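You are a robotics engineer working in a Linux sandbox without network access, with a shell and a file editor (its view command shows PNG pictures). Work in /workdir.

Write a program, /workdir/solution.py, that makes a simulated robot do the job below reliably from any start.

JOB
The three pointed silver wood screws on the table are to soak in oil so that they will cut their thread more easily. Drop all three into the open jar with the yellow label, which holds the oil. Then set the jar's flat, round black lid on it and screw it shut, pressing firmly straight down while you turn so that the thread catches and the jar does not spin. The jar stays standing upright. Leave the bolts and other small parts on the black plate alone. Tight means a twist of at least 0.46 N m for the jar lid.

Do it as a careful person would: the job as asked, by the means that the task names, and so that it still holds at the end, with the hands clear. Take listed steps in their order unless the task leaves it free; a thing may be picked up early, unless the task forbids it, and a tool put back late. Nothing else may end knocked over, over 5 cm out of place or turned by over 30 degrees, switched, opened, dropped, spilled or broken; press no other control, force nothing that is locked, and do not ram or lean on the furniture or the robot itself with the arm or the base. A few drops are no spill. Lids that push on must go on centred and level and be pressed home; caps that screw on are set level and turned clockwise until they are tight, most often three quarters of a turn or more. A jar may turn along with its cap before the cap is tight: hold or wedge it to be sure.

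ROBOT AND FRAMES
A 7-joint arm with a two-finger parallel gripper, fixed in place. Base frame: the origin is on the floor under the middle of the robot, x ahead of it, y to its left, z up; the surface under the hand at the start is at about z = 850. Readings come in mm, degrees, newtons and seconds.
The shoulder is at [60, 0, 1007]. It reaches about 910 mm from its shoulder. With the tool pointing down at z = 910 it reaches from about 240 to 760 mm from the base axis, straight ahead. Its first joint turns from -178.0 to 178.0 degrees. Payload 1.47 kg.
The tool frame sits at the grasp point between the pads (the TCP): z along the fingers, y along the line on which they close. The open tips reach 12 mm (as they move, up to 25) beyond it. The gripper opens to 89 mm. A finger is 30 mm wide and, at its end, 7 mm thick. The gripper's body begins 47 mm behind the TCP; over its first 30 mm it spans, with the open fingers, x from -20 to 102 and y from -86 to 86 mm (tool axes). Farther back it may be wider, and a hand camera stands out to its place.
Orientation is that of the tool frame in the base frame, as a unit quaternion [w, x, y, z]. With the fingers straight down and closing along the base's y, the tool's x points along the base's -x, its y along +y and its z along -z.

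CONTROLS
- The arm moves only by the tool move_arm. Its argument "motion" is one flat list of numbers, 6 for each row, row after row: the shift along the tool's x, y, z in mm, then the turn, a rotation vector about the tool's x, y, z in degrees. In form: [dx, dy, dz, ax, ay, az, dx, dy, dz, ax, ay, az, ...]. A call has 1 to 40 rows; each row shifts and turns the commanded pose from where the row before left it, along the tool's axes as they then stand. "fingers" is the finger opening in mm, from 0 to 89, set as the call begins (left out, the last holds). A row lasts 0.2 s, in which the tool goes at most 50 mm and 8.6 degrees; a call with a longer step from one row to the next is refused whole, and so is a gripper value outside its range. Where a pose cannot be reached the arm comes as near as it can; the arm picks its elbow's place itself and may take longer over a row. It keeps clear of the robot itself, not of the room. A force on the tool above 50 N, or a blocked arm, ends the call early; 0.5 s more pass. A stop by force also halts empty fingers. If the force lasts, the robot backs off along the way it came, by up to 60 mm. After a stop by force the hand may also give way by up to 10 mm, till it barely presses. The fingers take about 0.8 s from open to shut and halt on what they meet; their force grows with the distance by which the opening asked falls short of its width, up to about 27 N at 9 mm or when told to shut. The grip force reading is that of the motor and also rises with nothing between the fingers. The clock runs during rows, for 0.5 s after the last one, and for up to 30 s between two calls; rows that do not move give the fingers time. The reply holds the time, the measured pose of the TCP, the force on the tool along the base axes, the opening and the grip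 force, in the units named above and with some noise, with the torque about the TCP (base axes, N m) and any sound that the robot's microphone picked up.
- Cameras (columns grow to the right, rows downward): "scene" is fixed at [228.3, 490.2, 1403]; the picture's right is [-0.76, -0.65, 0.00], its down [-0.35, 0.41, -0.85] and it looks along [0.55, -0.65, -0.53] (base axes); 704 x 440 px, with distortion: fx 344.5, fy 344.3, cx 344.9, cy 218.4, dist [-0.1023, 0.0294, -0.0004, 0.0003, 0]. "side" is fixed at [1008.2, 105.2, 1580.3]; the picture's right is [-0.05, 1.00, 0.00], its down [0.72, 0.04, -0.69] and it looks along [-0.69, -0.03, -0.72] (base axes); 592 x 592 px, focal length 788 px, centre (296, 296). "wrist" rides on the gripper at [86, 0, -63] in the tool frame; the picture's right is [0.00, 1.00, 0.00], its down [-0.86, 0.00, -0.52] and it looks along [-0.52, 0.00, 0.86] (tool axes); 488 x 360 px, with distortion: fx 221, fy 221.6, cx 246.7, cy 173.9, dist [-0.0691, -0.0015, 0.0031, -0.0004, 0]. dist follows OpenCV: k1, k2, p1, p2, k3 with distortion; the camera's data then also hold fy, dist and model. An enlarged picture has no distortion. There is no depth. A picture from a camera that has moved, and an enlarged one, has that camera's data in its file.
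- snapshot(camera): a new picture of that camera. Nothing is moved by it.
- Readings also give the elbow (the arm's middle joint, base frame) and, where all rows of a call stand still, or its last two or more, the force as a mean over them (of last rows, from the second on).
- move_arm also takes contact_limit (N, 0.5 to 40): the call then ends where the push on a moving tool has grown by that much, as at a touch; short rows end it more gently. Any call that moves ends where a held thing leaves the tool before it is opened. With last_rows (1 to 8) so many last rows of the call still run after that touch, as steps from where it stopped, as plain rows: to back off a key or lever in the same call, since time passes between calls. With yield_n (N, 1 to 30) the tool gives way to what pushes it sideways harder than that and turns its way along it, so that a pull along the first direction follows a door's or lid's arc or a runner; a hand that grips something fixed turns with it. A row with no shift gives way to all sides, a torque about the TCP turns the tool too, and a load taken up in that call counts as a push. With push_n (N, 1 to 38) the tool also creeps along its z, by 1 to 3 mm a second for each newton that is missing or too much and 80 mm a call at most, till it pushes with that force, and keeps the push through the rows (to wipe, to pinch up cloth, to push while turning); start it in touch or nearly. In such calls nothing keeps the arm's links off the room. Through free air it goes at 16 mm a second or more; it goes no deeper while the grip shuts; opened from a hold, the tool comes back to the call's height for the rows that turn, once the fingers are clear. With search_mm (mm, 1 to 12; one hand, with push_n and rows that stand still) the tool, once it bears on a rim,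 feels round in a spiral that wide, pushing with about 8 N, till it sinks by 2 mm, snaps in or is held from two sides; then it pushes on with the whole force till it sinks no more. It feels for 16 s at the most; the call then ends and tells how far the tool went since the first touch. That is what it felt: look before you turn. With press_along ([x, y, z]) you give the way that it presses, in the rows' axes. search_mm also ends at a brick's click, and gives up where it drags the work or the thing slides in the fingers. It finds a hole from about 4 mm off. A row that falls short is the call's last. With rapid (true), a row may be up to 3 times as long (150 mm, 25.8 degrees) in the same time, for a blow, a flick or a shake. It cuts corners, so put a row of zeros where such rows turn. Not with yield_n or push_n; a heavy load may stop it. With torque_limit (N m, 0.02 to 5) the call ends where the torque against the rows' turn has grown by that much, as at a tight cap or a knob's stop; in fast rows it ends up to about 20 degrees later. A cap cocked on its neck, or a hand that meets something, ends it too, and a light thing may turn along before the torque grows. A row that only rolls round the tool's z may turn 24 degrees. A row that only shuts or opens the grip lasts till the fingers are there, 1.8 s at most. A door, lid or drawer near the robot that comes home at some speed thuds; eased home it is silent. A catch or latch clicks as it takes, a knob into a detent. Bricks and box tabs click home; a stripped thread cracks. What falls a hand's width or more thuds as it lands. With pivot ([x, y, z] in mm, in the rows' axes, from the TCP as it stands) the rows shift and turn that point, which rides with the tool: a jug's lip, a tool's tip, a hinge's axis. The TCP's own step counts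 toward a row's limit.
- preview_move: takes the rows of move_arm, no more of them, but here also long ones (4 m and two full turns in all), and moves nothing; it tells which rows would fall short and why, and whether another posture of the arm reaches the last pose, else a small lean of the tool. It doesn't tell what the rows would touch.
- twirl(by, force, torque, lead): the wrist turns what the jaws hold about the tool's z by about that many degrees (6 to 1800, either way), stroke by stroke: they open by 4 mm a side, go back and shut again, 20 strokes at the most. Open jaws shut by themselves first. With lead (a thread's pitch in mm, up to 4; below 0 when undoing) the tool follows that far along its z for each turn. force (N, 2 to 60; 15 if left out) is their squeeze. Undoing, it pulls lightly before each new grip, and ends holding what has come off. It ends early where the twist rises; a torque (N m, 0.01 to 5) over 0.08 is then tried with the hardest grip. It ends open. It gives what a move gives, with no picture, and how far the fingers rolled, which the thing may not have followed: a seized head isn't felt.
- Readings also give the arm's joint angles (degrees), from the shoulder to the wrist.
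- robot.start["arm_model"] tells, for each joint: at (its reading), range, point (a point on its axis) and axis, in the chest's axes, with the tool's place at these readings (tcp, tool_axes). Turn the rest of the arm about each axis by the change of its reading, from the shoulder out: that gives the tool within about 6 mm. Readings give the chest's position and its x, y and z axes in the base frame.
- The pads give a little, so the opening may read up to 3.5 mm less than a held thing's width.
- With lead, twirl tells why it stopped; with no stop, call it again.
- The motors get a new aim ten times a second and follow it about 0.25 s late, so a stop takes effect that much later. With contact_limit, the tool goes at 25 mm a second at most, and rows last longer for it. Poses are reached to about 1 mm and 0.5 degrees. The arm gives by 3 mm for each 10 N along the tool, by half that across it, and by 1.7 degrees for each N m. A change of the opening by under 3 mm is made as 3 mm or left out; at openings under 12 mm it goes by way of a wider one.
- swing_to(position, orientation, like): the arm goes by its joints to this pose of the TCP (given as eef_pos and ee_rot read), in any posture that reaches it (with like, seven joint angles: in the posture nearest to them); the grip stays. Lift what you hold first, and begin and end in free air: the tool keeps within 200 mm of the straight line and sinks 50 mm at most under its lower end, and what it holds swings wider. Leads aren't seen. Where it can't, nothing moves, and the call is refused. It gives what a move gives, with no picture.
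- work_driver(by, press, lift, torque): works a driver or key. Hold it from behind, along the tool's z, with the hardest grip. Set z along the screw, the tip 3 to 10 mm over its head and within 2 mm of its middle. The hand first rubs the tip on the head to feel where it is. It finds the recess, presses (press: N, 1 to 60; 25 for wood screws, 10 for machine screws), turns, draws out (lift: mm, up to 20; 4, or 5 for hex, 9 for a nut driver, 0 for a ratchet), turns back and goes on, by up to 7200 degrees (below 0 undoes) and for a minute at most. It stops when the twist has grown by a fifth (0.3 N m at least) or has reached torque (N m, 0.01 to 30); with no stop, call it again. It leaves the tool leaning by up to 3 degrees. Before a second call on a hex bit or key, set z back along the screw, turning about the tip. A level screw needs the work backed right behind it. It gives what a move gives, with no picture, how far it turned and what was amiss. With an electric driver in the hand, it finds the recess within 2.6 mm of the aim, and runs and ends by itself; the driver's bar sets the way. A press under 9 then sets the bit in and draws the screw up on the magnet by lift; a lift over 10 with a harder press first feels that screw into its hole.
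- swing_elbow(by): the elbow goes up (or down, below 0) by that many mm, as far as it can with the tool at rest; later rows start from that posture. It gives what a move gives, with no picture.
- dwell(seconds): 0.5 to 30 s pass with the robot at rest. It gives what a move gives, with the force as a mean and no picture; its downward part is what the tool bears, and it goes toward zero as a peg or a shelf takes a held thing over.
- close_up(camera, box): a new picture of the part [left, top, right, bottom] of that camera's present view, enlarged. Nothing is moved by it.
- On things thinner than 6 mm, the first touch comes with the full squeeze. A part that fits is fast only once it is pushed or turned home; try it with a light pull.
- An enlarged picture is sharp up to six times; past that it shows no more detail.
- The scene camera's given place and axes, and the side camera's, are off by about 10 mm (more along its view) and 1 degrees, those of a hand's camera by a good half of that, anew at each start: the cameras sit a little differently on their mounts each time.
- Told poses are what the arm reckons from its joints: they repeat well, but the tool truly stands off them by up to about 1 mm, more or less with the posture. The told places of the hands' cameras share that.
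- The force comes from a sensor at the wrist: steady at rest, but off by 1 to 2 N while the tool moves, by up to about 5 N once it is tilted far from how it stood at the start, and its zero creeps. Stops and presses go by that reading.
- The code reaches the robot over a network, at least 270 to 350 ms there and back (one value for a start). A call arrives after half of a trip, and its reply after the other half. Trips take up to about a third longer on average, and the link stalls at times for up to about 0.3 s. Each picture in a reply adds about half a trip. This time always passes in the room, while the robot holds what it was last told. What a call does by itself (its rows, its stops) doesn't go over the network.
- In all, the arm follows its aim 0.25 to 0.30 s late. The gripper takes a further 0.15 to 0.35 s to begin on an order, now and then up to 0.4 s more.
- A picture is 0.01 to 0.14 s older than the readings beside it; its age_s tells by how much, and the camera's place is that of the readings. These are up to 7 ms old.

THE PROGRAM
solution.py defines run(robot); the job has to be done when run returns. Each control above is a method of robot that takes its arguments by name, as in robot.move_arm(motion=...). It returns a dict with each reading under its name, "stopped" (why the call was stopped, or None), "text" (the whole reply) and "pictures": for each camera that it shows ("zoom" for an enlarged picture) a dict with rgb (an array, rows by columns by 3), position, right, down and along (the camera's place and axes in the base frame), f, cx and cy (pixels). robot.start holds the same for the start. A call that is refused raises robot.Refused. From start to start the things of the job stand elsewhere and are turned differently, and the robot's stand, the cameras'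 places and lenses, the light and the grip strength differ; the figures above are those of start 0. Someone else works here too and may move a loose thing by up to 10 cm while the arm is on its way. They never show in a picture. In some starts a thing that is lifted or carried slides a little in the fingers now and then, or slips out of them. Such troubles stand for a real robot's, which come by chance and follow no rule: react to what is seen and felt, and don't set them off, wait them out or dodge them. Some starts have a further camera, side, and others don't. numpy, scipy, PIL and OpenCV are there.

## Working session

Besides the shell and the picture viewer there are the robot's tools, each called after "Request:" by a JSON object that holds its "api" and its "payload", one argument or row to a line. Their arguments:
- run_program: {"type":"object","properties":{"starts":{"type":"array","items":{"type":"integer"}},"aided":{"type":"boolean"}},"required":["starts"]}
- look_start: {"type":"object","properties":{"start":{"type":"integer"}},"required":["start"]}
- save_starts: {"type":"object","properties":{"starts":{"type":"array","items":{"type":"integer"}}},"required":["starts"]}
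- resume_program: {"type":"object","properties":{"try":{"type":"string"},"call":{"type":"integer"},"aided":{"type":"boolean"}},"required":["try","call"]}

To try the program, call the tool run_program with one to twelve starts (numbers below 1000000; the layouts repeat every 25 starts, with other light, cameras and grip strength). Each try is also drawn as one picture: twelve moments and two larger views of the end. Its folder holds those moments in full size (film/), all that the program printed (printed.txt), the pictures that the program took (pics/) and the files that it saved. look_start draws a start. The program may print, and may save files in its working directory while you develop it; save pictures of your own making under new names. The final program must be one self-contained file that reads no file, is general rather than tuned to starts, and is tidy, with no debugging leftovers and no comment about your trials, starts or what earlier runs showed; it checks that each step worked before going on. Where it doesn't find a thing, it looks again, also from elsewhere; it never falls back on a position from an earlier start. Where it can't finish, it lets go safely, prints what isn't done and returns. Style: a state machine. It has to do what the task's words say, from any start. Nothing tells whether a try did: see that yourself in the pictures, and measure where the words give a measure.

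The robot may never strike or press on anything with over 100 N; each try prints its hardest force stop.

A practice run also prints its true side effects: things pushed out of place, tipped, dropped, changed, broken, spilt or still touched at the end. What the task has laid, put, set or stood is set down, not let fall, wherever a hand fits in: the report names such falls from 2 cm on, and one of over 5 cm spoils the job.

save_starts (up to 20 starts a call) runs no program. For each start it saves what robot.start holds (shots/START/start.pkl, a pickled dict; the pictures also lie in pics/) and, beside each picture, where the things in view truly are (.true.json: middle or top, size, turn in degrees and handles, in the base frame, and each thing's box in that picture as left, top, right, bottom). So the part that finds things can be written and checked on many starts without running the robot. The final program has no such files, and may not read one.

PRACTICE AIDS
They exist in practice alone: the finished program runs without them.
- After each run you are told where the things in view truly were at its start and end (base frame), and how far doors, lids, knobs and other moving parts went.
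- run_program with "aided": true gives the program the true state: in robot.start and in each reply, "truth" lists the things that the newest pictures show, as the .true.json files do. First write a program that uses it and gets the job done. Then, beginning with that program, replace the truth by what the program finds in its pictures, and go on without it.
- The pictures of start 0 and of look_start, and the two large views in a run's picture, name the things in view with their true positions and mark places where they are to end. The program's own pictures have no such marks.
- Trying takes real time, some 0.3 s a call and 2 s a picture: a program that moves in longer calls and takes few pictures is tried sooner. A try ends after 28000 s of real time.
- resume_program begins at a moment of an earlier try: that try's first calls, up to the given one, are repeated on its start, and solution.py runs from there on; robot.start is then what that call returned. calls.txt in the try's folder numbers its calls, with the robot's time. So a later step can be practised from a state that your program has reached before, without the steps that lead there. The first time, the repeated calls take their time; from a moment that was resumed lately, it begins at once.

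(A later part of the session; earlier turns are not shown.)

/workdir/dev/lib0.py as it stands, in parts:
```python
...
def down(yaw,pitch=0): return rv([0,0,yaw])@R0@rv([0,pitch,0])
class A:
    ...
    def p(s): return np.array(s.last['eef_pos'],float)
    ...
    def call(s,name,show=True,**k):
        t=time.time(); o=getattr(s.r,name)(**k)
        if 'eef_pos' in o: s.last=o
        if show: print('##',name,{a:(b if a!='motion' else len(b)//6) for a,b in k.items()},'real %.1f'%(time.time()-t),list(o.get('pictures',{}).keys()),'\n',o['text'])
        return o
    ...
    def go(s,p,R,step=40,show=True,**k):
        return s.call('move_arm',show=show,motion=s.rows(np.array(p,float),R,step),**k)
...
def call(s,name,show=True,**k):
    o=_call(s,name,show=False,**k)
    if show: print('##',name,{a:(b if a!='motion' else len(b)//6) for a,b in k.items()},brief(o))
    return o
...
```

```bash
cd /workdir; cat dev/lib0.py; cat solution.py; ls runs shots dev
```

```text
import numpy as np, pickle, time
from scipy.spatial.transform import Rotation as Rot
def qR(q): return Rot.from_quat([q[1],q[2],q[3],q[0]]).as_matrix()
def Rq(R):
    x,y,z,w=Rot.from_matrix(R).as_quat(); return [float(w),float(x),float(y),float(z)]
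def rv(v): return Rot.from_rotvec(np.radians(v)).as_matrix()
R0=np.diag([-1.,1,-1])
def down(yaw,pitch=0): return rv([0,0,yaw])@R0@rv([0,pitch,0])
class A:
    def __init__(s,robot): s.r=robot; s.last=robot.start; s.truth={}
    @property
    def p(s): return np.array(s.last['eef_pos'],float)
    @property
    def R(s): return qR(s.last['ee_rot'])
    def call(s,name,show=True,**k):
        t=time.time(); o=getattr(s.r,name)(**k)
        if 'eef_pos' in o: s.last=o
        if show: print('##',name,{a:(b if a!='motion' else len(b)//6) for a,b in k.items()},'real %.1f'%(time.time()-t),list(o.get('pictures',{}).keys()),'\n',o['text'])
        return o
    def rows(s,p,R,step=40,astep=8):
        p0,Ra=s.p,s.R
        w=Rot.from_matrix(Ra.T@R).as_rotvec(degrees=True)
        n=int(max(1,np.ceil(np.linalg.norm(p-p0)/step),np.ceil(np.linalg.norm(w)/astep)))
        out=[];Rc=Ra
        for i in range(n):
            out+=list(Rc.T@(p-p0)/n)+list(w/n); Rc=Rc@rv(w/n)
        return [float(x) for x in out]
    def go(s,p,R,step=40,show=True,**k):
        return s.call('move_arm',show=show,motion=s.rows(np.array(p,float),R,step),**k)
    def look(s,target,dist,yaw,pitch=-31.3,show=False):
        R=down(yaw,pitch); al=R@np.array([-0.52,0,0.854])
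        p=np.array(target)-al*dist-R@np.array([86,0,-63.])
        return s.go(p,R,show=show)
def brief(o):
    return ' '.join(f"{k}={o[k]}" for k in ('time','eef_pos','wrist_force','ft_torque','gripper_width','gripper_force') if k in o)+' '+' | '.join(l for l in o['text'].split('\n') if not l.startswith(('time','eef_pos','ee_rot','wrist_force','ft_torque','gripper_','chest','elbow')))
_call=A.call
def call(s,name,show=True,**k):
    o=_call(s,name,show=False,**k)
    if show: print('##',name,{a:(b if a!='motion' else len(b)//6) for a,b in k.items()},brief(o))
    return o
A.call=call
def brief(o):
    ex=' | '.join(l[:170] for l in o['text'].split('\n') if not l.startswith(('time','eef_pos','ee_rot','wrist_force','ft_torque','gripper_','chest','elbow','joint angles')))
    ex=ex.replace("joints allow a turn about the tool's z of","allow").replace('; the commanded pose now lies on the row\'s line, as far along as the tool got','')
    if 'eef_pos' not in o: return ex
    R=qR(o['ee_rot']); yaw=np.degrees(np.arctan2(-R[1,0],-R[0,0]))
    return f"t={o['time']} p={o['eef_pos']} yaw={yaw:.1f} F={o['wrist_force']} T={o['ft_torque']} w={o['gripper_width']} {ex}"
def tr(o): return ' ; '.join(f"{t['name']} {t['centre']} yaw {t['yaw']} tilt {t['tilt']}" for t in o['truth'] if t['name'] in ('ink jar','jar lid'))
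_brief=brief
def brief(o):
    b=_brief(o)
    if 'eef_pos' in o:
        z=qR(o['ee_rot'])[:,2]; b=b.replace(' F=',' lean=%s F='%np.round(np.degrees(z[:2]),1).tolist())
    import re
    return re.sub(r'\|? ?allow: \[.*?\]','',b).replace('mean force','mF')
exec(open('/workdir/dev/lib0.py').read())
def run(robot):
    a=A(robot); T=robot.start['truth']
    jar=np.array([t for t in T if t['name']=='ink jar'][0]['centre']); lid=np.array([t for t in T if t['name']=='jar lid'][0]['centre'])
    def rel():
        o=a.call('snapshot',show=False,camera='wrist'); d={t['name']:t for t in o['truth']}
        return np.array(d['ink jar']['centre'][:2]),(d['jar lid']['yaw']-d['ink jar']['yaw']+180)%360-180,d['jar lid']['centre'][2]
    g=lambda *x,**k:a.go(*x,show=False,**k)
    g([*lid[:2],1010],down(20)); g([*lid[:2],872],down(20)); g([*lid[:2],872],down(20))
    o=a.call('move_arm',motion=[0]*6,fingers=0,show=False); print('grip',o['gripper_force'])
    g([*lid[:2],1010],down(20)); g([*jar[:2],1010],down(150)); g([*jar[:2],1010],down(300)); g([*jar[:2],965],down(300)); g([*jar[:2],965],down(300))
    a.call('move_arm',motion=[0]*30,push_n=14,search_mm=4,show=False); print(rel(),end=' ')
    a.call('move_arm',motion=[0,0,0,0,0,10]*31,push_n=14,show=False); print(rel())
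    a.call('move_arm',motion=[0,0,-4,0,0,0],show=False); a.call('move_arm',motion=[0]*6,fingers=89,show=False)
    g([*jar[:2],1000],down(0)); g([*jar[:2],1000],down(150),fingers=22)
    for F,lims in ((30,(0.36,0.32,0.29,0.26,0.23)),(48.5,(0.5,0.47,0.45,0.43,0.41))):
      for lim in lims:
        c=np.r_[rel()[0],0]; R=down(150)
        g(c+[0,0,975],R); g(c+[0,0,964],R,step=4,contact_limit=3)
        a.call('move_arm',motion=[0]*42,push_n=min(F,36),show=False)
        R=a.R; d=np.r_[(c[:2]-a.p[:2])*2.2,0]; w=2.2*np.degrees(np.cross(R[:,2],[0,0,-1]))
        o=a.call('move_arm',motion=list(R.T@d)+list(R.T@w)+[0]*24,push_n=min(F,36),show=False)
        for i in range(2 if F>40 else 0): o=a.call('move_arm',motion=[0,0,float((F-o['wrist_force'][2])*0.24),0,0,0]+[0]*6,show=False)
        o=a.call('move_arm',motion=[0,0,0,0,0,2.5]*12,torque_limit=lim-o['ft_torque'][2],show=False)
        print(F,lim,o['wrist_force'][2],o['ft_torque'][2],(o['stopped'] or '')[:150],rel()[1])
        a.call('move_arm',motion=[0,0,-22,0,0,0],show=False)
        if 'torque' in (o['stopped'] or ''): break
dev:
lib0.py
scene_a.png
scene_b.png
scene_c.png
sheet.py
t.png
wrist_a.png

runs:
002_start0
003_start0
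004_start0
005_start0
006_start0
007_start0
008_start0
009_start0
010_start0
011_start0
012_start0
013_start0
014_start0
015_start0
016_start0
017_start1
017_start10
017_start2

shots:
0
1
10
11
12
13
14
2
3
4
5
6
7
8
9
```

```bash
cd /workdir; cat runs/017_start1/printed.txt; cat runs/017_start1/calls.txt | sed -n 1,60p | cut -c1-220; ls runs/017_start1
```

```text
grip 27.5
(array([599., 200.]), -25.0, 939.0) (array([601., 198.]), 90.0, 936.0)
30 0.36 29.8 0.3  87.0
30 0.32 30.5 0.26  87.0
30 0.29 1.6 0.01 stopped in row 3: the torque grew by the amount asked; the commanded pose is now the measured one 87.0
48.5 0.5 43.3 0.39  84.0
48.5 0.47 40.5 0.36  84.0
48.5 0.45 40.4 0.4  83.0
48.5 0.43 3.5 0.01 stopped in row 4: the torque grew by the amount asked; the commanded pose is now the measured one 83.0
1 2.2 s move_arm
2 3.9 s move_arm
3 5.0 s move_arm
4 7.2 s move_arm
5 9.0 s move_arm
6 13.2 s move_arm
7 17.9 s move_arm
8 19.1 s move_arm
9 20.2 s move_arm
10 38.3 s move_arm
11 38.6 s snapshot
12 45.9 s move_arm
13 46.2 s snapshot
14 47.4 s move_arm
15 49.5 s move_arm
16 50.7 s move_arm
17 55.4 s move_arm
18 55.6 s snapshot
19 56.8 s move_arm
20 58.4 s move_arm
21 61.5 s move_arm
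22 63.4 s move_arm
23 68.3 s move_arm
24 68.7 s snapshot
25 70.1 s move_arm
26 70.4 s snapshot
27 72.2 s move_arm
28 73.7 s move_arm
29 76.7 s move_arm
30 78.6 s move_arm
31 83.5 s move_arm
32 83.8 s snapshot
33 85.2 s move_arm
34 85.5 s snapshot
35 87.3 s move_arm
36 88.8 s move_arm
37 91.9 s move_arm
38 93.8 s move_arm
39 95.4 s move_arm
40 95.8 s snapshot
41 97.5 s move_arm
42 97.8 s snapshot
43 99.0 s move_arm
44 100.6 s move_arm
45 103.7 s move_arm
46 107.0 s move_arm
47 108.8 s move_arm
48 110.1 s move_arm
49 114.2 s move_arm
50 114.5 s snapshot
51 115.7 s move_arm
52 116.1 s snapshot
53 118.3 s move_arm
54 119.6 s move_arm
55 122.6 s move_arm
56 124.5 s move_arm
57 125.7 s move_arm
58 127.0 s move_arm
59 131.0 s move_arm
60 131.3 s snapshot
calls.txt
film
film.png
pics
printed.txt
solution.py
```

```bash
cd /workdir; cat > solution.py <<'EOF'
exec(open('/workdir/dev/lib0.py').read())
def run(robot):
    a=A(robot); T=robot.start['truth']
    jar=np.array([t for t in T if t['name']=='ink jar'][0]['centre']); lid=np.array([t for t in T if t['name']=='jar lid'][0]['centre'])
    def rel():
        o=a.call('snapshot',show=False,camera='wrist'); d={t['name']:t for t in o['truth']}
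        return np.array(d['ink jar']['centre'][:2]),(d['jar lid']['yaw']-d['ink jar']['yaw']+180)%360-180,d['jar lid']['centre'][2]
    g=lambda *x,**k:a.go(*x,show=False,**k)
    g([*lid[:2],1010],down(20)); g([*lid[:2],872],down(20)); g([*lid[:2],872],down(20))
    o=a.call('move_arm',motion=[0]*6,fingers=0,show=False); print('grip',o['gripper_force'])
    g([*lid[:2],1010],down(20)); g([*jar[:2],1010],down(150)); g([*jar[:2],1010],down(300)); g([*jar[:2],965],down(300)); g([*jar[:2],965],down(300))
    a.call('move_arm',motion=[0]*30,push_n=14,search_mm=4,show=False); print(rel(),end=' ')
    a.call('move_arm',motion=[0,0,0,0,0,10]*31,push_n=14,show=False); print(rel())
    a.call('move_arm',motion=[0,0,-4,0,0,0],show=False); a.call('move_arm',motion=[0]*6,fingers=89,show=False)
    g([*jar[:2],1000],down(0)); g([*jar[:2],1000],down(150),fingers=22)
    F=48
    for lim in (0.52,0.49,0.47,0.45):
        c=np.r_[rel()[0],0]; R=down(150)
        g(c+[0,0,975],R); o=a.go(c+[0,0,964],R,step=4,contact_limit=3)
        a.call('move_arm',motion=[0]*42,push_n=36)
        R=a.R; d=np.r_[(c[:2]-a.p[:2])*2.2,0]; w=2.2*np.degrees(np.cross(R[:,2],[0,0,-1]))
        o=a.call('move_arm',motion=list(R.T@d)+list(R.T@w)+[0]*24,push_n=36)
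        for i in range(5):
            e=F-o['wrist_force'][2]
            if e<1.0: break
            o=a.call('move_arm',motion=[0,0,float(e*0.27),0,0,0]+[0]*12)
        o=a.call('move_arm',motion=[0,0,0,0,0,2.5]*24,torque_limit=lim-o['ft_torque'][2])
        print('=====',lim,rel())
        a.call('move_arm',motion=[0,0,-22,0,0,0],show=False)
        if 'torque' in (o['stopped'] or ''): break
EOF
```

```text
(no output)
```

Request:
{"api": "run_program", "payload": {
  "starts": [0],
  "aided": true
}}

```text
start 0: the program ran to its end; ended at 166 s after 69 calls; force stops 0; side effects: ink yellow/cap is still touched; picture: runs/018_start0/film.png
truly, at the start (base frame, mm): wood screw middle [618.0, -42.0, 854.0], turned -128.0 degrees; ink jar middle [604.0, 194.0, 895.0], turned 85.0 degrees; wood screw middle [448.0, 118.0, 854.0], turned 28.0 degrees; wood screw middle [612.0, 78.0, 854.0], turned -138.0 degrees; jar lid middle [368.0, 127.0, 857.0], turned -45.0 degrees
truly, at the end (base frame, mm): wood screw middle [618.0, -42.0, 854.0], turned -128.0 degrees; ink jar middle [614.0, 180.0, 895.0], turned -109.0 degrees; wood screw middle [448.0, 118.0, 854.0], turned 28.0 degrees; wood screw middle [612.0, 78.0, 854.0], turned -138.0 degrees; jar lid middle [614.0, 180.0, 936.0], turned 146.0 degrees; cloth tape roll middle [757.0, 170.0, 874.0], turned -45.0 degrees; short tape strip middle [478.0, 295.0, 855.0], its own corners [[432.0, 327.0, 851.0], [505.0, 247.0, 866.0], [523.0, 263.0, 863.0], [450.0, 343.0, 852.0]], 100% lying open; short tape strip middle [508.0, 324.0, 852.0], its own corners [[456.0, 347.0, 852.0], [545.0, 283.0, 860.0], [559.0, 302.0, 857.0], [470.0, 366.0, 852.0]], 100% lying open; cardboard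 spacer middle [727.0, 37.0, 852.0], turned -37.0 degrees; ink spatula middle [590.0, 421.0, 857.0], turned 127.0 degrees; release paper middle [424.0, 333.0, 859.0], its own corners [[254.0, 375.0, 863.0], [478.0, 172.0, 893.0], [595.0, 291.0, 862.0], [372.0, 494.0, 887.0]], 100% lying open; cardboard spacer middle [769.0, -2.0, 852.0], turned -20.0 degrees; cardboard spacer middle [687.0, -51.0, 852.0], turned -51.0 degrees; long tape strip middle [391.0, 300.0, 857.0], its own corners [[273.0, 377.0, 860.0], [476.0, 192.0, 883.0], [509.0, 225.0, 874.0], [306.0, 411.0, 864.0]], 100% lying open; cardboard spacer middle [730.0, -87.0, 852.0], turned -33.0 degrees; battery charger middle [924.0, 220.0, 879.0], turned -59.0 degrees
2, -1.6, 41.9] T=[0.03, 0.22, 0.04] w=20.0 mF: [0.37, -2.08, 41.47] 
## move_arm {'motion': 3} t=124.0 p=[609.0, 185.7, 968.6] yaw=149.7 lean=[0.5, -0.4] F=[1.1, -2.3, 43.1] T=[0.04, 0.22, 0.06] w=20.0 mF: [1.03, -2.24, 43.09] 
## move_arm {'motion': 3} t=125.6 p=[609.0, 185.7, 968.5] yaw=149.7 lean=[0.5, -0.3] F=[0.7, -2.2, 44.6] T=[0.04, 0.25, 0.05] w=20.0 mF: [0.6, -2.2, 44.66] 
## move_arm {'motion': 3} t=127.2 p=[609.0, 185.7, 968.5] yaw=149.7 lean=[0.5, -0.3] F=[0.1, -2.1, 46.1] T=[0.04, 0.29, 0.04] w=20.4 mF: [0.04, -2.12, 46.23] 
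## move_arm {'motion': 3} t=128.8 p=[609.0, 185.7, 968.5] yaw=149.7 lean=[0.5, -0.3] F=[-0.5, -2.0, 47.7] T=[0.04, 0.3, 0.03] w=20.4 mF: [-0.57, -2.12, 47.68] 
## move_arm {'motion': 24, 'torque_limit': 0.43999999999999995} t=135.8 p=[608.4, 187.7, 968.4] yaw=90.6 lean=[0.6, -0.2] F=[-0.6, 0.6, 47.9] T=[0.12, 0.01, 0.43] w=20.4
===== 0.47 (array([611., 188.]), -105.0, 936.0)
## move_arm {'motion': 2, 'contact_limit': 3} t=142.4 p=[608.6, 188.9, 969.6] yaw=140.8 lean=[-0.2, -0.3] F=[0.3, 0.0, 1.3] T=[0.04, 0.03, -0.01] w=22.0 | stopped in row 2: the force on the tool changed by as much as was asked
## move_arm {'motion': 7, 'push_n': 36} t=145.8 p=[609.7, 188.7, 968.6] yaw=141.0 lean=[0.2, -0.1] F=[-6.6, 2.6, 35.9] T=[-0.03, 0.34, -0.06] w=23.2 mF: [-6.8, 1.5, 29.11] 
## move_arm {'motion': 5, 'push_n': 36} t=148.5 p=[610.2, 187.7, 969.0] yaw=141.4 lean=[0.2, 0.4] F=[-9.5, 5.8, 36.6] T=[0.11, 0.26, -0.08] w=20.0 mF: [-9.25, 5.71, 35.53] 
## move_arm {'motion': 3} t=150.1 p=[610.4, 187.5, 969.1] yaw=141.5 lean=[0.0, 0.4] F=[-11.3, 5.8, 40.8] T=[0.13, 0.33, -0.05] w=20.0 mF: [-11.4, 5.79, 40.85] 
## move_arm {'motion': 3} t=151.7 p=[610.2, 187.7, 968.9] yaw=141.5 lean=[0.2, 0.4] F=[-11.7, 5.4, 43.9] T=[0.08, 0.34, -0.04] w=20.0 mF: [-11.85, 5.33, 43.62] 
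## move_arm {'motion': 3} t=153.2 p=[610.4, 187.5, 969.0] yaw=141.5 lean=[0.0, 0.5] F=[-13.1, 6.0, 45.8] T=[0.09, 0.36, -0.05] w=20.0 mF: [-12.98, 5.95, 45.68] 
## move_arm {'motion': 3} t=154.8 p=[610.2, 187.6, 968.9] yaw=141.5 lean=[0.3, 0.4] F=[-10.4, 6.1, 46.7] T=[0.12, 0.29, -0.05] w=20.0 mF: [-10.64, 6.12, 46.6] 
## move_arm {'motion': 3} t=156.4 p=[610.3, 187.5, 968.9] yaw=141.5 lean=[0.3, 0.4] F=[-10.2, 6.1, 46.7] T=[0.11, 0.31, -0.04] w=20.0 mF: [-10.16, 6.13, 46.62] 
## move_arm {'motion': 24, 'torque_limit': 0.49} t=164.1 p=[614.0, 181.4, 968.9] yaw=81.7 lean=[1.0, -0.2] F=[0.3, 0.1, 42.9] T=[0.04, 0.09, 0.38] w=20.4
===== 0.45 (array([617., 180.]), -105.0, 936.0)
```

```bash
cd /workdir; cut -c1-230 runs/018_start0/printed.txt | sed 's/## move_arm//' | head -40
```

```text
grip 27.0
(array([604., 195.]), 148.0, 939.0) (array([604., 191.]), -97.0, 936.0)
 {'motion': 3, 'contact_limit': 3} t=60.5 p=[604.4, 191.1, 969.5] yaw=149.9 lean=[0.1, 0.2] F=[-0.3, -0.3, 1.1] T=[-0.01, -0.01, 0.0] w=21.6 | stopped in row 3: the force on the tool changed by as much as was asked
 {'motion': 7, 'push_n': 36} t=63.4 p=[604.5, 191.0, 968.6] yaw=149.9 lean=[0.6, 0.3] F=[-11.3, 0.6, 35.6] T=[-0.07, 0.44, -0.04] w=24.8 mF: [-8.25, 0.51, 28.48] 
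 {'motion': 5, 'push_n': 36} t=66.0 p=[605.3, 191.5, 968.9] yaw=150.0 lean=[-0.2, -0.4] F=[-7.3, 1.1, 37.5] T=[-0.01, 0.27, -0.06] w=22.0 mF: [-6.01, 1.34, 35.35] 
 {'motion': 3} t=67.5 p=[605.8, 192.0, 968.6] yaw=150.1 lean=[0.1, -0.5] F=[-4.9, 2.2, 40.0] T=[0.08, 0.24, -0.06] w=20.0 mF: [-5.93, 2.23, 39.66] 
 {'motion': 3} t=69.1 p=[606.0, 192.3, 968.6] yaw=150.1 lean=[-0.0, -0.5] F=[-7.5, 2.8, 43.1] T=[0.03, 0.27, -0.08] w=20.4 mF: [-7.41, 2.63, 43.15] 
 {'motion': 3} t=70.7 p=[606.1, 192.3, 968.5] yaw=150.2 lean=[-0.0, -0.5] F=[-8.2, 2.7, 44.7] T=[0.04, 0.31, -0.07] w=20.4 mF: [-8.1, 2.66, 44.87] 
 {'motion': 3} t=72.2 p=[606.1, 192.3, 968.5] yaw=150.2 lean=[-0.0, -0.5] F=[-8.7, 2.6, 46.4] T=[0.05, 0.35, -0.06] w=20.8 mF: [-8.67, 2.67, 46.47] 
 {'motion': 3} t=73.8 p=[605.9, 192.0, 968.5] yaw=150.2 lean=[0.2, -0.4] F=[-6.6, 2.6, 47.6] T=[0.12, 0.36, -0.05] w=20.8 mF: [-6.53, 2.56, 47.5] 
 {'motion': 24, 'torque_limit': 0.5700000000000001} t=81.1 p=[608.3, 190.1, 968.4] yaw=91.0 lean=[0.7, -0.2] F=[-0.3, 0.5, 45.2] T=[0.19, -0.02, 0.41] w=20.8
===== 0.52 (array([607., 190.]), -104.0, 936.0)
 {'motion': 2, 'contact_limit': 3} t=87.4 p=[604.4, 190.9, 969.6] yaw=139.8 lean=[-0.5, -0.4] F=[0.3, 0.0, 1.1] T=[0.11, 0.01, 0.01] w=22.4 | stopped in row 2: the force on the tool changed by as much as was asked
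 {'motion': 7, 'push_n': 36} t=90.5 p=[605.4, 190.4, 969.0] yaw=139.7 lean=[0.0, 0.1] F=[-9.9, 1.7, 35.9] T=[0.07, 0.3, -0.06] w=20.4 mF: [-7.65, 1.07, 28.36] 
 {'motion': 5, 'push_n': 36} t=92.5 p=[605.4, 190.4, 968.9] yaw=139.8 lean=[0.2, -0.1] F=[-8.1, 2.0, 36.9] T=[0.15, 0.3, -0.06] w=20.4 mF: [-7.9, 1.94, 36.14] 
 {'motion': 3} t=94.0 p=[605.4, 190.4, 968.9] yaw=139.8 lean=[0.2, -0.1] F=[-9.3, 1.9, 40.0] T=[0.16, 0.33, -0.06] w=20.4 mF: [-9.29, 2.05, 40.04] 
 {'motion': 3} t=95.6 p=[605.4, 190.4, 968.9] yaw=139.8 lean=[0.2, -0.1] F=[-10.2, 2.1, 43.1] T=[0.13, 0.41, -0.05] w=20.4 mF: [-10.43, 2.14, 43.2] 
 {'motion': 3} t=97.1 p=[605.5, 190.3, 968.8] yaw=139.8 lean=[0.4, -0.0] F=[-11.5, 2.3, 46.5] T=[0.12, 0.44, -0.05] w=20.4 mF: [-11.59, 2.23, 46.36] 
 {'motion': 3} t=98.7 p=[605.5, 190.3, 968.8] yaw=139.8 lean=[0.4, -0.0] F=[-11.3, 2.2, 46.3] T=[0.13, 0.43, -0.04] w=20.4 mF: [-11.43, 2.22, 46.33] 
 {'motion': 3} t=100.3 p=[605.5, 190.3, 968.8] yaw=139.9 lean=[0.4, 0.1] F=[-9.9, 3.2, 47.5] T=[0.15, 0.42, -0.06] w=20.4 mF: [-9.99, 3.21, 47.49] 
 {'motion': 24, 'torque_limit': 0.55} t=108.2 p=[608.0, 187.7, 968.2] yaw=80.0 lean=[0.9, -0.4] F=[-2.2, 0.5, 41.8] T=[0.23, 0.16, 0.12] w=24.0
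===== 0.49 (array([609., 187.]), -104.0, 936.0)
 {'motion': 3, 'contact_limit': 3} t=115.8 p=[607.0, 187.2, 969.5] yaw=149.9 lean=[-0.0, -0.1] F=[-0.1, -0.2, 0.7] T=[0.01, 0.0, 0.0] w=22.0 | stopped in row 3: the force on the tool changed by as much as was asked
 {'motion': 7, 'push_n': 36} t=118.9 p=[609.0, 185.4, 968.6] yaw=149.9 lean=[0.6, 0.3] F=[-8.6, 0.5, 35.0] T=[-0.07, 0.37, -0.02] w=20.0 mF: [-7.43, 0.69, 28.72] 
 {'motion': 5, 'push_n': 36} t=120.9 p=[609.1, 185.8, 968.7] yaw=149.9 lean=[0.4, -0.5] F=[2.5, -1.9, 35.6] T=[0.04, 0.11, 0.06] w=19.2 mF: [2.77, -2.07, 34.65] 
 {'motion': 3} t=122.5 p=[609.1, 185.8, 968.6] yaw=149.9 lean=[0.4, -0.3] F=[0.2, -1.6, 41.9] T=[0.03, 0.22, 0.04] w=20.0 mF: [0.37, -2.08, 41.47] 
 {'motion': 3} t=124.0 p=[609.0, 185.7, 968.6] yaw=149.7 lean=[0.5, -0.4] F=[1.1, -2.3, 43.1] T=[0.04, 0.22, 0.06] w=20.0 mF: [1.03, -2.24, 43.09] 
 {'motion': 3} t=125.6 p=[609.0, 185.7, 968.5] yaw=149.7 lean=[0.5, -0.3] F=[0.7, -2.2, 44.6] T=[0.04, 0.25, 0.05] w=20.0 mF: [0.6, -2.2, 44.66] 
 {'motion': 3} t=127.2 p=[609.0, 185.7, 968.5] yaw=149.7 lean=[0.5, -0.3] F=[0.1, -2.1, 46.1] T=[0.04, 0.29, 0.04] w=20.4 mF: [0.04, -2.12, 46.23] 
 {'motion': 3} t=128.8 p=[609.0, 185.7, 968.5] yaw=149.7 lean=[0.5, -0.3] F=[-0.5, -2.0, 47.7] T=[0.04, 0.3, 0.03] w=20.4 mF: [-0.57, -2.12, 47.68] 
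 {'motion': 24, 'torque_limit': 0.43999999999999995} t=135.8 p=[608.4, 187.7, 968.4] yaw=90.6 lean=[0.6, -0.2] F=[-0.6, 0.6, 47.9] T=[0.12, 0.01, 0.43] w=20.4
===== 0.47 (array([611., 188.]), -105.0, 936.0)
 {'motion': 2, 'contact_limit': 3} t=142.4 p=[608.6, 188.9, 969.6] yaw=140.8 lean=[-0.2, -0.3] F=[0.3, 0.0, 1.3] T=[0.04, 0.03, -0.01] w=22.0 | stopped in row 2: the force on the tool changed by as much as was asked
 {'motion': 7, 'push_n': 36} t=145.8 p=[609.7, 188.7, 968.6] yaw=141.0 lean=[0.2, -0.1] F=[-6.6, 2.6, 35.9] T=[-0.03, 0.34, -0.06] w=23.2 mF: [-6.8, 1.5, 29.11] 
 {'motion': 5, 'push_n': 36} t=148.5 p=[610.2, 187.7, 969.0] yaw=141.4 lean=[0.2, 0.4] F=[-9.5, 5.8, 36.6] T=[0.11, 0.26, -0.08] w=20.0 mF: [-9.25, 5.71, 35.53] 
 {'motion': 3} t=150.1 p=[610.4, 187.5, 969.1] yaw=141.5 lean=[0.0, 0.4] F=[-11.3, 5.8, 40.8] T=[0.13, 0.33, -0.05] w=20.0 mF: [-11.4, 5.79, 40.85] 
 {'motion': 3} t=151.7 p=[610.2, 187.7, 968.9] yaw=141.5 lean=[0.2, 0.4] F=[-11.7, 5.4, 43.9] T=[0.08, 0.34, -0.04] w=20.0 mF: [-11.85, 5.33, 43.62] 
 {'motion': 3} t=153.2 p=[610.4, 187.5, 969.0] yaw=141.5 lean=[0.0, 0.5] F=[-13.1, 6.0, 45.8] T=[0.09, 0.36, -0.05] w=20.0 mF: [-12.98, 5.95, 45.68] 
 {'motion': 3} t=154.8 p=[610.2, 187.6, 968.9] yaw=141.5 lean=[0.3, 0.4] F=[-10.4, 6.1, 46.7] T=[0.12, 0.29, -0.05] w=20.0 mF: [-10.64, 6.12, 46.6] 
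 {'motion': 3} t=156.4 p=[610.3, 187.5, 968.9] yaw=141.5 lean=[0.3, 0.4] F=[-10.2, 6.1, 46.7] T=[0.11, 0.31, -0.04] w=20.0 mF: [-10.16, 6.13, 46.62] 
```

```bash
cd /workdir
cat > solution.py <<'EOF'
exec(open('/workdir/dev/lib0.py').read())
def run(robot):
    a=A(robot)
    def rel():
        o=a.call('snapshot',show=False,camera='wrist'); d={t['name']:t for t in o['truth']}
        return np.array(d['ink jar']['centre'][:2]),(d['jar lid']['yaw']-d['ink jar']['yaw']+180)%360-180,d['jar lid']['centre'][2]
    g=lambda *x,**k:a.go(*x,show=False,**k)
    o=a.call('snapshot',show=False,camera='wrist'); print([t for t in o['truth'] if t['name'] in('jar lid','ink jar')])
    c=np.r_[rel()[0],0]; R=down(200)
    g(c+[0,0,985],R); g(c+[0,0,975],R); o=a.go(c+[0,0,964],R,step=4,contact_limit=3)
    a.call('move_arm',motion=[0]*42,push_n=36)
    a.call('move_arm',motion=[0,0,0,0,0,2.5]*8,push_n=38)
    for k in range(14):
        e=48.5-a.last['wrist_force'][2]
        dz=float(np.clip(e*0.22,-0.5,1.5))
        o=a.call('move_arm',motion=[0,0,dz/3,0,0,2]*3)
        if o['stopped']: break
    print('=====',rel())
    a.call('move_arm',motion=[0,0,-22,0,0,0])
    print('=====',rel())
EOF
```

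```text
(no output)
```

Request:
{"api": "resume_program", "payload": {
  "try": "018_start0",
  "call": 17,
  "aided": true
}}

```text
start 0: the program ran to its end; ended at 93 s after 20 calls; force stops 0; side effects: ink yellow/cap is still touched; picture: runs/019_start0/film.png
truly, at the start (base frame, mm): wood screw middle [618.0, -42.0, 854.0], turned -128.0 degrees; ink jar middle [604.0, 194.0, 895.0], turned 85.0 degrees; wood screw middle [448.0, 118.0, 854.0], turned 28.0 degrees; wood screw middle [612.0, 78.0, 854.0], turned -138.0 degrees; jar lid middle [368.0, 127.0, 857.0], turned -45.0 degrees
truly, at the end (base frame, mm): wood screw middle [618.0, -42.0, 854.0], turned -128.0 degrees; ink jar middle [601.0, 184.0, 895.0], turned -23.0 degrees; wood screw middle [448.0, 118.0, 854.0], turned 28.0 degrees; wood screw middle [612.0, 78.0, 854.0], turned -138.0 degrees; jar lid middle [601.0, 184.0, 936.0], turned -125.0 degrees; cloth tape roll middle [757.0, 170.0, 874.0], turned -45.0 degrees; short tape strip middle [478.0, 295.0, 855.0], its own corners [[432.0, 327.0, 851.0], [505.0, 247.0, 866.0], [523.0, 263.0, 863.0], [450.0, 343.0, 852.0]], 100% lying open; short tape strip middle [508.0, 324.0, 852.0], its own corners [[456.0, 347.0, 852.0], [545.0, 283.0, 860.0], [559.0, 302.0, 857.0], [470.0, 366.0, 852.0]], 100% lying open; ink spatula middle [590.0, 421.0, 857.0], turned 127.0 degrees; release paper middle [424.0, 333.0, 859.0], its own corners [[254.0, 375.0, 863.0], [478.0, 172.0, 893.0], [595.0, 291.0, 862.0], [372.0, 494.0, 887.0]], 100% lying open; long tape strip middle [391.0, 300.0, 857.0], its own corners [[273.0, 377.0, 860.0], [476.0, 192.0, 883.0], [509.0, 225.0, 874.0], [306.0, 411.0, 864.0]], 100%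 lying open; cardboard spacer middle [687.0, -51.0, 852.0], turned -51.0 degrees; short tape strip middle [410.0, 416.0, 856.0], its own corners [[364.0, 447.0, 868.0], [438.0, 368.0, 851.0], [456.0, 385.0, 851.0], [382.0, 462.0, 871.0]], 100% lying open; short tape strip middle [380.0, 387.0, 854.0], its own corners [[329.0, 411.0, 861.0], [416.0, 344.0, 852.0], [430.0, 363.0, 851.0], [345.0, 429.0, 865.0]], 100% lying open; cardboard spacer middle [730.0, -87.0, 852.0], turned -33.0 degrees; battery charger middle [924.0, 220.0, 879.0], turned -59.0 degrees
191.0, 895.0], 'size': [76.0, 76.0, 90.0], 'yaw': 22.0, 'tilt': 0, 'foot_top_z': [850.0, 940.0]}, {'name': 'jar lid', 'centre': [604.0, 191.0, 936.0], 'size': [69.0, 68.0, 15.0], 'yaw': -75.0, 'tilt': 0, 'foot_top_z': [929.0, 944.0]}]
## move_arm {'motion': 3, 'contact_limit': 3} t=63.3 p=[603.6, 191.7, 969.2] yaw=-160.1 lean=[0.3, -0.2] F=[0.2, -0.2, 1.1] T=[0.08, 0.11, 0.0] w=21.6 | stopped in row 3: the force on the tool changed by as much as was asked
## move_arm {'motion': 7, 'push_n': 36} t=66.5 p=[605.4, 190.5, 968.6] yaw=-159.9 lean=[0.5, 0.4] F=[-8.3, -0.9, 35.8] T=[0.03, 0.44, -0.01] w=22.4 mF: [-7.78, -0.57, 28.27] 
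## move_arm {'motion': 8, 'push_n': 38} t=69.8 p=[609.1, 189.1, 967.5] yaw=-179.7 lean=[1.1, 0.6] F=[-0.9, -0.7, 39.7] T=[-0.02, 0.44, 0.26] w=26.0
## move_arm {'motion': 3} t=71.4 p=[609.0, 188.9, 968.4] yaw=174.7 lean=[1.3, 0.6] F=[-2.3, -1.5, 42.4] T=[0.04, 0.47, 0.25] w=18.8
## move_arm {'motion': 3} t=74.1 p=[609.0, 188.8, 967.6] yaw=168.3 lean=[1.2, 0.6] F=[-1.5, -1.7, 43.3] T=[0.13, 0.43, 0.29] w=24.8
## move_arm {'motion': 3} t=76.7 p=[609.4, 188.9, 964.2] yaw=162.3 lean=[1.6, 0.7] F=[1.6, -1.4, 36.4] T=[0.14, 0.24, 0.29] w=38.0
## move_arm {'motion': 3} t=78.7 p=[609.1, 188.8, 968.3] yaw=156.6 lean=[1.3, 0.7] F=[-4.3, -2.5, 47.3] T=[0.22, 0.57, 0.29] w=20.8
## move_arm {'motion': 3} t=81.2 p=[610.2, 192.6, 955.3] yaw=150.1 lean=[1.7, 0.7] F=[7.2, 3.8, 25.4] T=[0.12, -0.02, -0.03] w=44.8
## move_arm {'motion': 3} t=83.2 p=[607.8, 190.5, 947.8] yaw=143.9 lean=[1.1, 0.1] F=[3.6, -0.6, 18.8] T=[0.03, 0.02, 0.04] w=57.2
## move_arm {'motion': 3} t=85.4 p=[607.2, 190.7, 941.9] yaw=138.2 lean=[0.8, 0.2] F=[4.0, -0.3, 12.3] T=[0.12, -0.07, 0.0] w=63.6
## move_arm {'motion': 3} t=86.9 p=[606.1, 190.5, 939.3] yaw=132.2 lean=[0.9, 0.2] F=[0.0, -0.3, 11.4] T=[0.05, 0.0, 0.05] w=65.6
## move_arm {'motion': 3} t=88.5 p=[605.9, 191.5, 936.0] yaw=126.1 lean=[0.7, 0.3] F=[-0.2, 0.0, 9.3] T=[0.06, -0.07, 0.05] w=68.0
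## move_arm {'motion': 3} t=90.4 p=[605.6, 192.4, 939.2] yaw=120.1 lean=[0.9, 0.2] F=[-2.6, 1.0, 9.0] T=[-0.08, 0.05, -0.02] w=66.0 | stopped in row 3: the held thing left the tool; the commanded pose is now the measured one
===== (array([604., 187.]), -102.0, 936.0)
## move_arm {'motion': 1} t=92.2 p=[605.6, 191.4, 957.2] yaw=120.1 lean=[0.6, 0.3] F=[1.2, -0.1, 1.5] T=[0.0, -0.01, -0.01] w=58.0 | stopped in row 1: the held thing left the tool; the commanded pose is now the measured one
===== (array([601., 184.]), -102.0, 936.0)
```

```bash
cd /workdir
cat > solution.py <<'EOF'
exec(open('/workdir/dev/lib0.py').read())
def run(robot):
    a=A(robot)
    def rel():
        o=a.call('snapshot',show=False,camera='wrist'); d={t['name']:t for t in o['truth']}
        return np.array(d['ink jar']['centre'][:2]),(d['jar lid']['yaw']-d['ink jar']['yaw']+180)%360-180,d['jar lid']['centre'][2],d['ink jar']['yaw']
    g=lambda *x,**k:a.go(*x,show=False,**k)
    c=np.r_[rel()[0],0]; R=down(200)
    g(c+[0,0,985],R,fingers=0); g(c+[0,0,975],R); o=a.go(c+[0,0,964],R,step=4,contact_limit=3)
    a.call('move_arm',motion=[0]*42,push_n=36)
    for k in range(16):
        o=a.last; R=a.R
        F=np.array(o['wrist_force']); 
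        e=48-F[2]
        dz=float(np.clip(e*0.22,-0.5,1.5))
        w=0.8*np.degrees(np.cross(R[:,2],[0,0,-1]))
        d=np.r_[F[:2]*0.12,0]
        row=np.r_[R.T@d+[0,0,dz],R.T@w+[0,0,6]]/3
        o=a.call('move_arm',motion=[float(x) for x in row]*3)
        print('      ',rel())
        if o['stopped']: break
    print('=====',rel())
    a.call('move_arm',motion=[0,0,-22,0,0,0])
    print('=====',rel())
EOF
```

```text
(no output)
```

Request:
{"api": "resume_program", "payload": {
  "try": "018_start0",
  "call": 17,
  "aided": true
}}

```text
start 0: the program ran to its end; ended at 103 s after 40 calls; force stops 0; side effects: ink yellow/cap is still touched; picture: runs/020_start0/film.png
truly, at the start (base frame, mm): wood screw middle [618.0, -42.0, 854.0], turned -128.0 degrees; ink jar middle [604.0, 194.0, 895.0], turned 85.0 degrees; wood screw middle [448.0, 118.0, 854.0], turned 28.0 degrees; wood screw middle [612.0, 78.0, 854.0], turned -138.0 degrees; jar lid middle [368.0, 127.0, 857.0], turned -45.0 degrees
truly, at the end (base frame, mm): wood screw middle [618.0, -42.0, 854.0], turned -128.0 degrees; ink jar middle [608.0, 191.0, 895.0], turned -21.0 degrees; wood screw middle [448.0, 118.0, 854.0], turned 28.0 degrees; wood screw middle [612.0, 78.0, 854.0], turned -138.0 degrees; jar lid middle [608.0, 191.0, 936.0], turned -124.0 degrees; cloth tape roll middle [757.0, 170.0, 874.0], turned -45.0 degrees; short tape strip middle [478.0, 295.0, 855.0], its own corners [[432.0, 327.0, 851.0], [505.0, 247.0, 866.0], [523.0, 263.0, 863.0], [450.0, 343.0, 852.0]], 100% lying open; short tape strip middle [508.0, 324.0, 852.0], its own corners [[456.0, 347.0, 852.0], [545.0, 283.0, 860.0], [559.0, 302.0, 857.0], [470.0, 366.0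, 852.0]], 100% lying open; cardboard spacer middle [727.0, 37.0, 852.0], turned -37.0 degrees; ink spatula middle [590.0, 421.0, 857.0], turned 127.0 degrees; release paper middle [424.0, 333.0, 859.0], its own corners [[254.0, 375.0, 863.0], [478.0, 172.0, 893.0], [595.0, 291.0, 862.0], [372.0, 494.0, 887.0]], 100% lying open; long tape strip middle [391.0, 300.0, 857.0], its own corners [[273.0, 377.0, 860.0], [476.0, 192.0, 883.0], [509.0, 225.0, 874.0], [306.0, 411.0, 864.0]], 100% lying open; cardboard spacer middle [687.0, -51.0, 852.0], turned -51.0 degrees; short tape strip middle [410.0, 416.0, 856.0], its own corners [[364.0, 447.0, 868.0], [438.0, 368.0, 851.0], [456.0, 385.0, 851.0], [382.0, 462.0, 871.0]], 100% lying open; short tape strip middle [380.0, 387.0, 854.0], its own corners [[329.0, 411.0, 861.0], [416.0, 344.0, 852.0], [430.0, 363.0, 851.0], [345.0, 429.0, 865.0]], 100% lying open; cardboard spacer middle [730.0, -87.0, 852.0], turned -33.0 degrees
, 0.0, 41.8] T=[0.04, 0.15, 0.38] w=0.0
       (array([607., 191.]), -101.0, 936.0, 16.0)
## move_arm {'motion': 3} t=75.5 p=[608.0, 189.1, 968.0] yaw=170.9 lean=[0.1, -0.4] F=[0.3, -0.7, 43.5] T=[0.04, 0.06, 0.42] w=0.0
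       (array([607., 191.]), -102.0, 936.0, 15.0)
## move_arm {'motion': 3} t=77.6 p=[608.1, 189.0, 968.0] yaw=164.9 lean=[0.1, 0.2] F=[-1.2, -0.4, 44.8] T=[0.03, 0.08, 0.43] w=0.0
       (array([608., 192.]), -102.0, 936.0, 12.0)
## move_arm {'motion': 3} t=79.8 p=[608.4, 189.1, 967.9] yaw=158.9 lean=[0.4, 0.0] F=[-0.3, 0.0, 46.4] T=[0.12, 0.09, 0.4] w=0.0
       (array([608., 192.]), -102.0, 936.0, 8.0)
## move_arm {'motion': 3} t=82.1 p=[608.4, 188.9, 968.0] yaw=152.9 lean=[0.1, -0.0] F=[2.0, -0.3, 45.5] T=[0.08, -0.04, 0.4] w=0.0
       (array([609., 192.]), -102.0, 936.0, 3.0)
## move_arm {'motion': 3} t=84.1 p=[608.7, 188.9, 967.9] yaw=147.1 lean=[0.1, -0.1] F=[-1.1, -0.3, 47.9] T=[0.06, 0.12, 0.45] w=0.0
       (array([609., 192.]), -103.0, 936.0, 1.0)
## move_arm {'motion': 3} t=86.3 p=[608.8, 188.9, 968.0] yaw=140.8 lean=[0.1, -0.3] F=[1.6, 0.1, 47.5] T=[0.11, 0.05, 0.41] w=0.0
       (array([609., 192.]), -103.0, 936.0, -3.0)
## move_arm {'motion': 3} t=88.4 p=[608.9, 189.0, 968.0] yaw=134.8 lean=[-0.1, 0.0] F=[0.6, 0.5, 47.4] T=[0.01, -0.12, 0.42] w=0.0
       (array([609., 192.]), -103.0, 936.0, -6.0)
## move_arm {'motion': 3} t=90.7 p=[608.8, 188.8, 968.0] yaw=128.9 lean=[0.0, 0.1] F=[0.3, -0.6, 47.6] T=[0.03, -0.03, 0.46] w=0.0
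       (array([609., 192.]), -103.0, 936.0, -9.0)
## move_arm {'motion': 3} t=92.8 p=[608.7, 188.8, 968.0] yaw=123.0 lean=[0.1, 0.1] F=[0.0, -1.3, 47.4] T=[0.05, 0.04, 0.45] w=0.0
       (array([609., 191.]), -103.0, 936.0, -12.0)
## move_arm {'motion': 3} t=95.0 p=[608.7, 188.6, 968.0] yaw=117.0 lean=[-0.1, 0.1] F=[0.7, -0.8, 47.8] T=[-0.03, -0.03, 0.44] w=0.0
       (array([609., 191.]), -103.0, 936.0, -14.0)
## move_arm {'motion': 3} t=97.2 p=[608.4, 188.6, 968.0] yaw=110.9 lean=[-0.1, -0.2] F=[0.6, -0.2, 47.9] T=[0.03, 0.02, 0.44] w=0.0
       (array([609., 191.]), -103.0, 936.0, -16.0)
## move_arm {'motion': 3} t=99.4 p=[608.4, 188.4, 968.0] yaw=105.0 lean=[-0.0, 0.2] F=[-0.7, 0.5, 47.7] T=[-0.03, -0.03, 0.43] w=0.0
       (array([610., 191.]), -103.0, 936.0, -20.0)
===== (array([610., 191.]), -103.0, 936.0, -20.0)
## move_arm {'motion': 1} t=101.7 p=[606.5, 188.4, 968.2] yaw=104.0 lean=[-1.2, -0.2] F=[5.3, -1.7, 15.7] T=[-0.04, -0.12, 0.02] w=0.0
===== (array([608., 191.]), -103.0, 936.0, -21.0)
```

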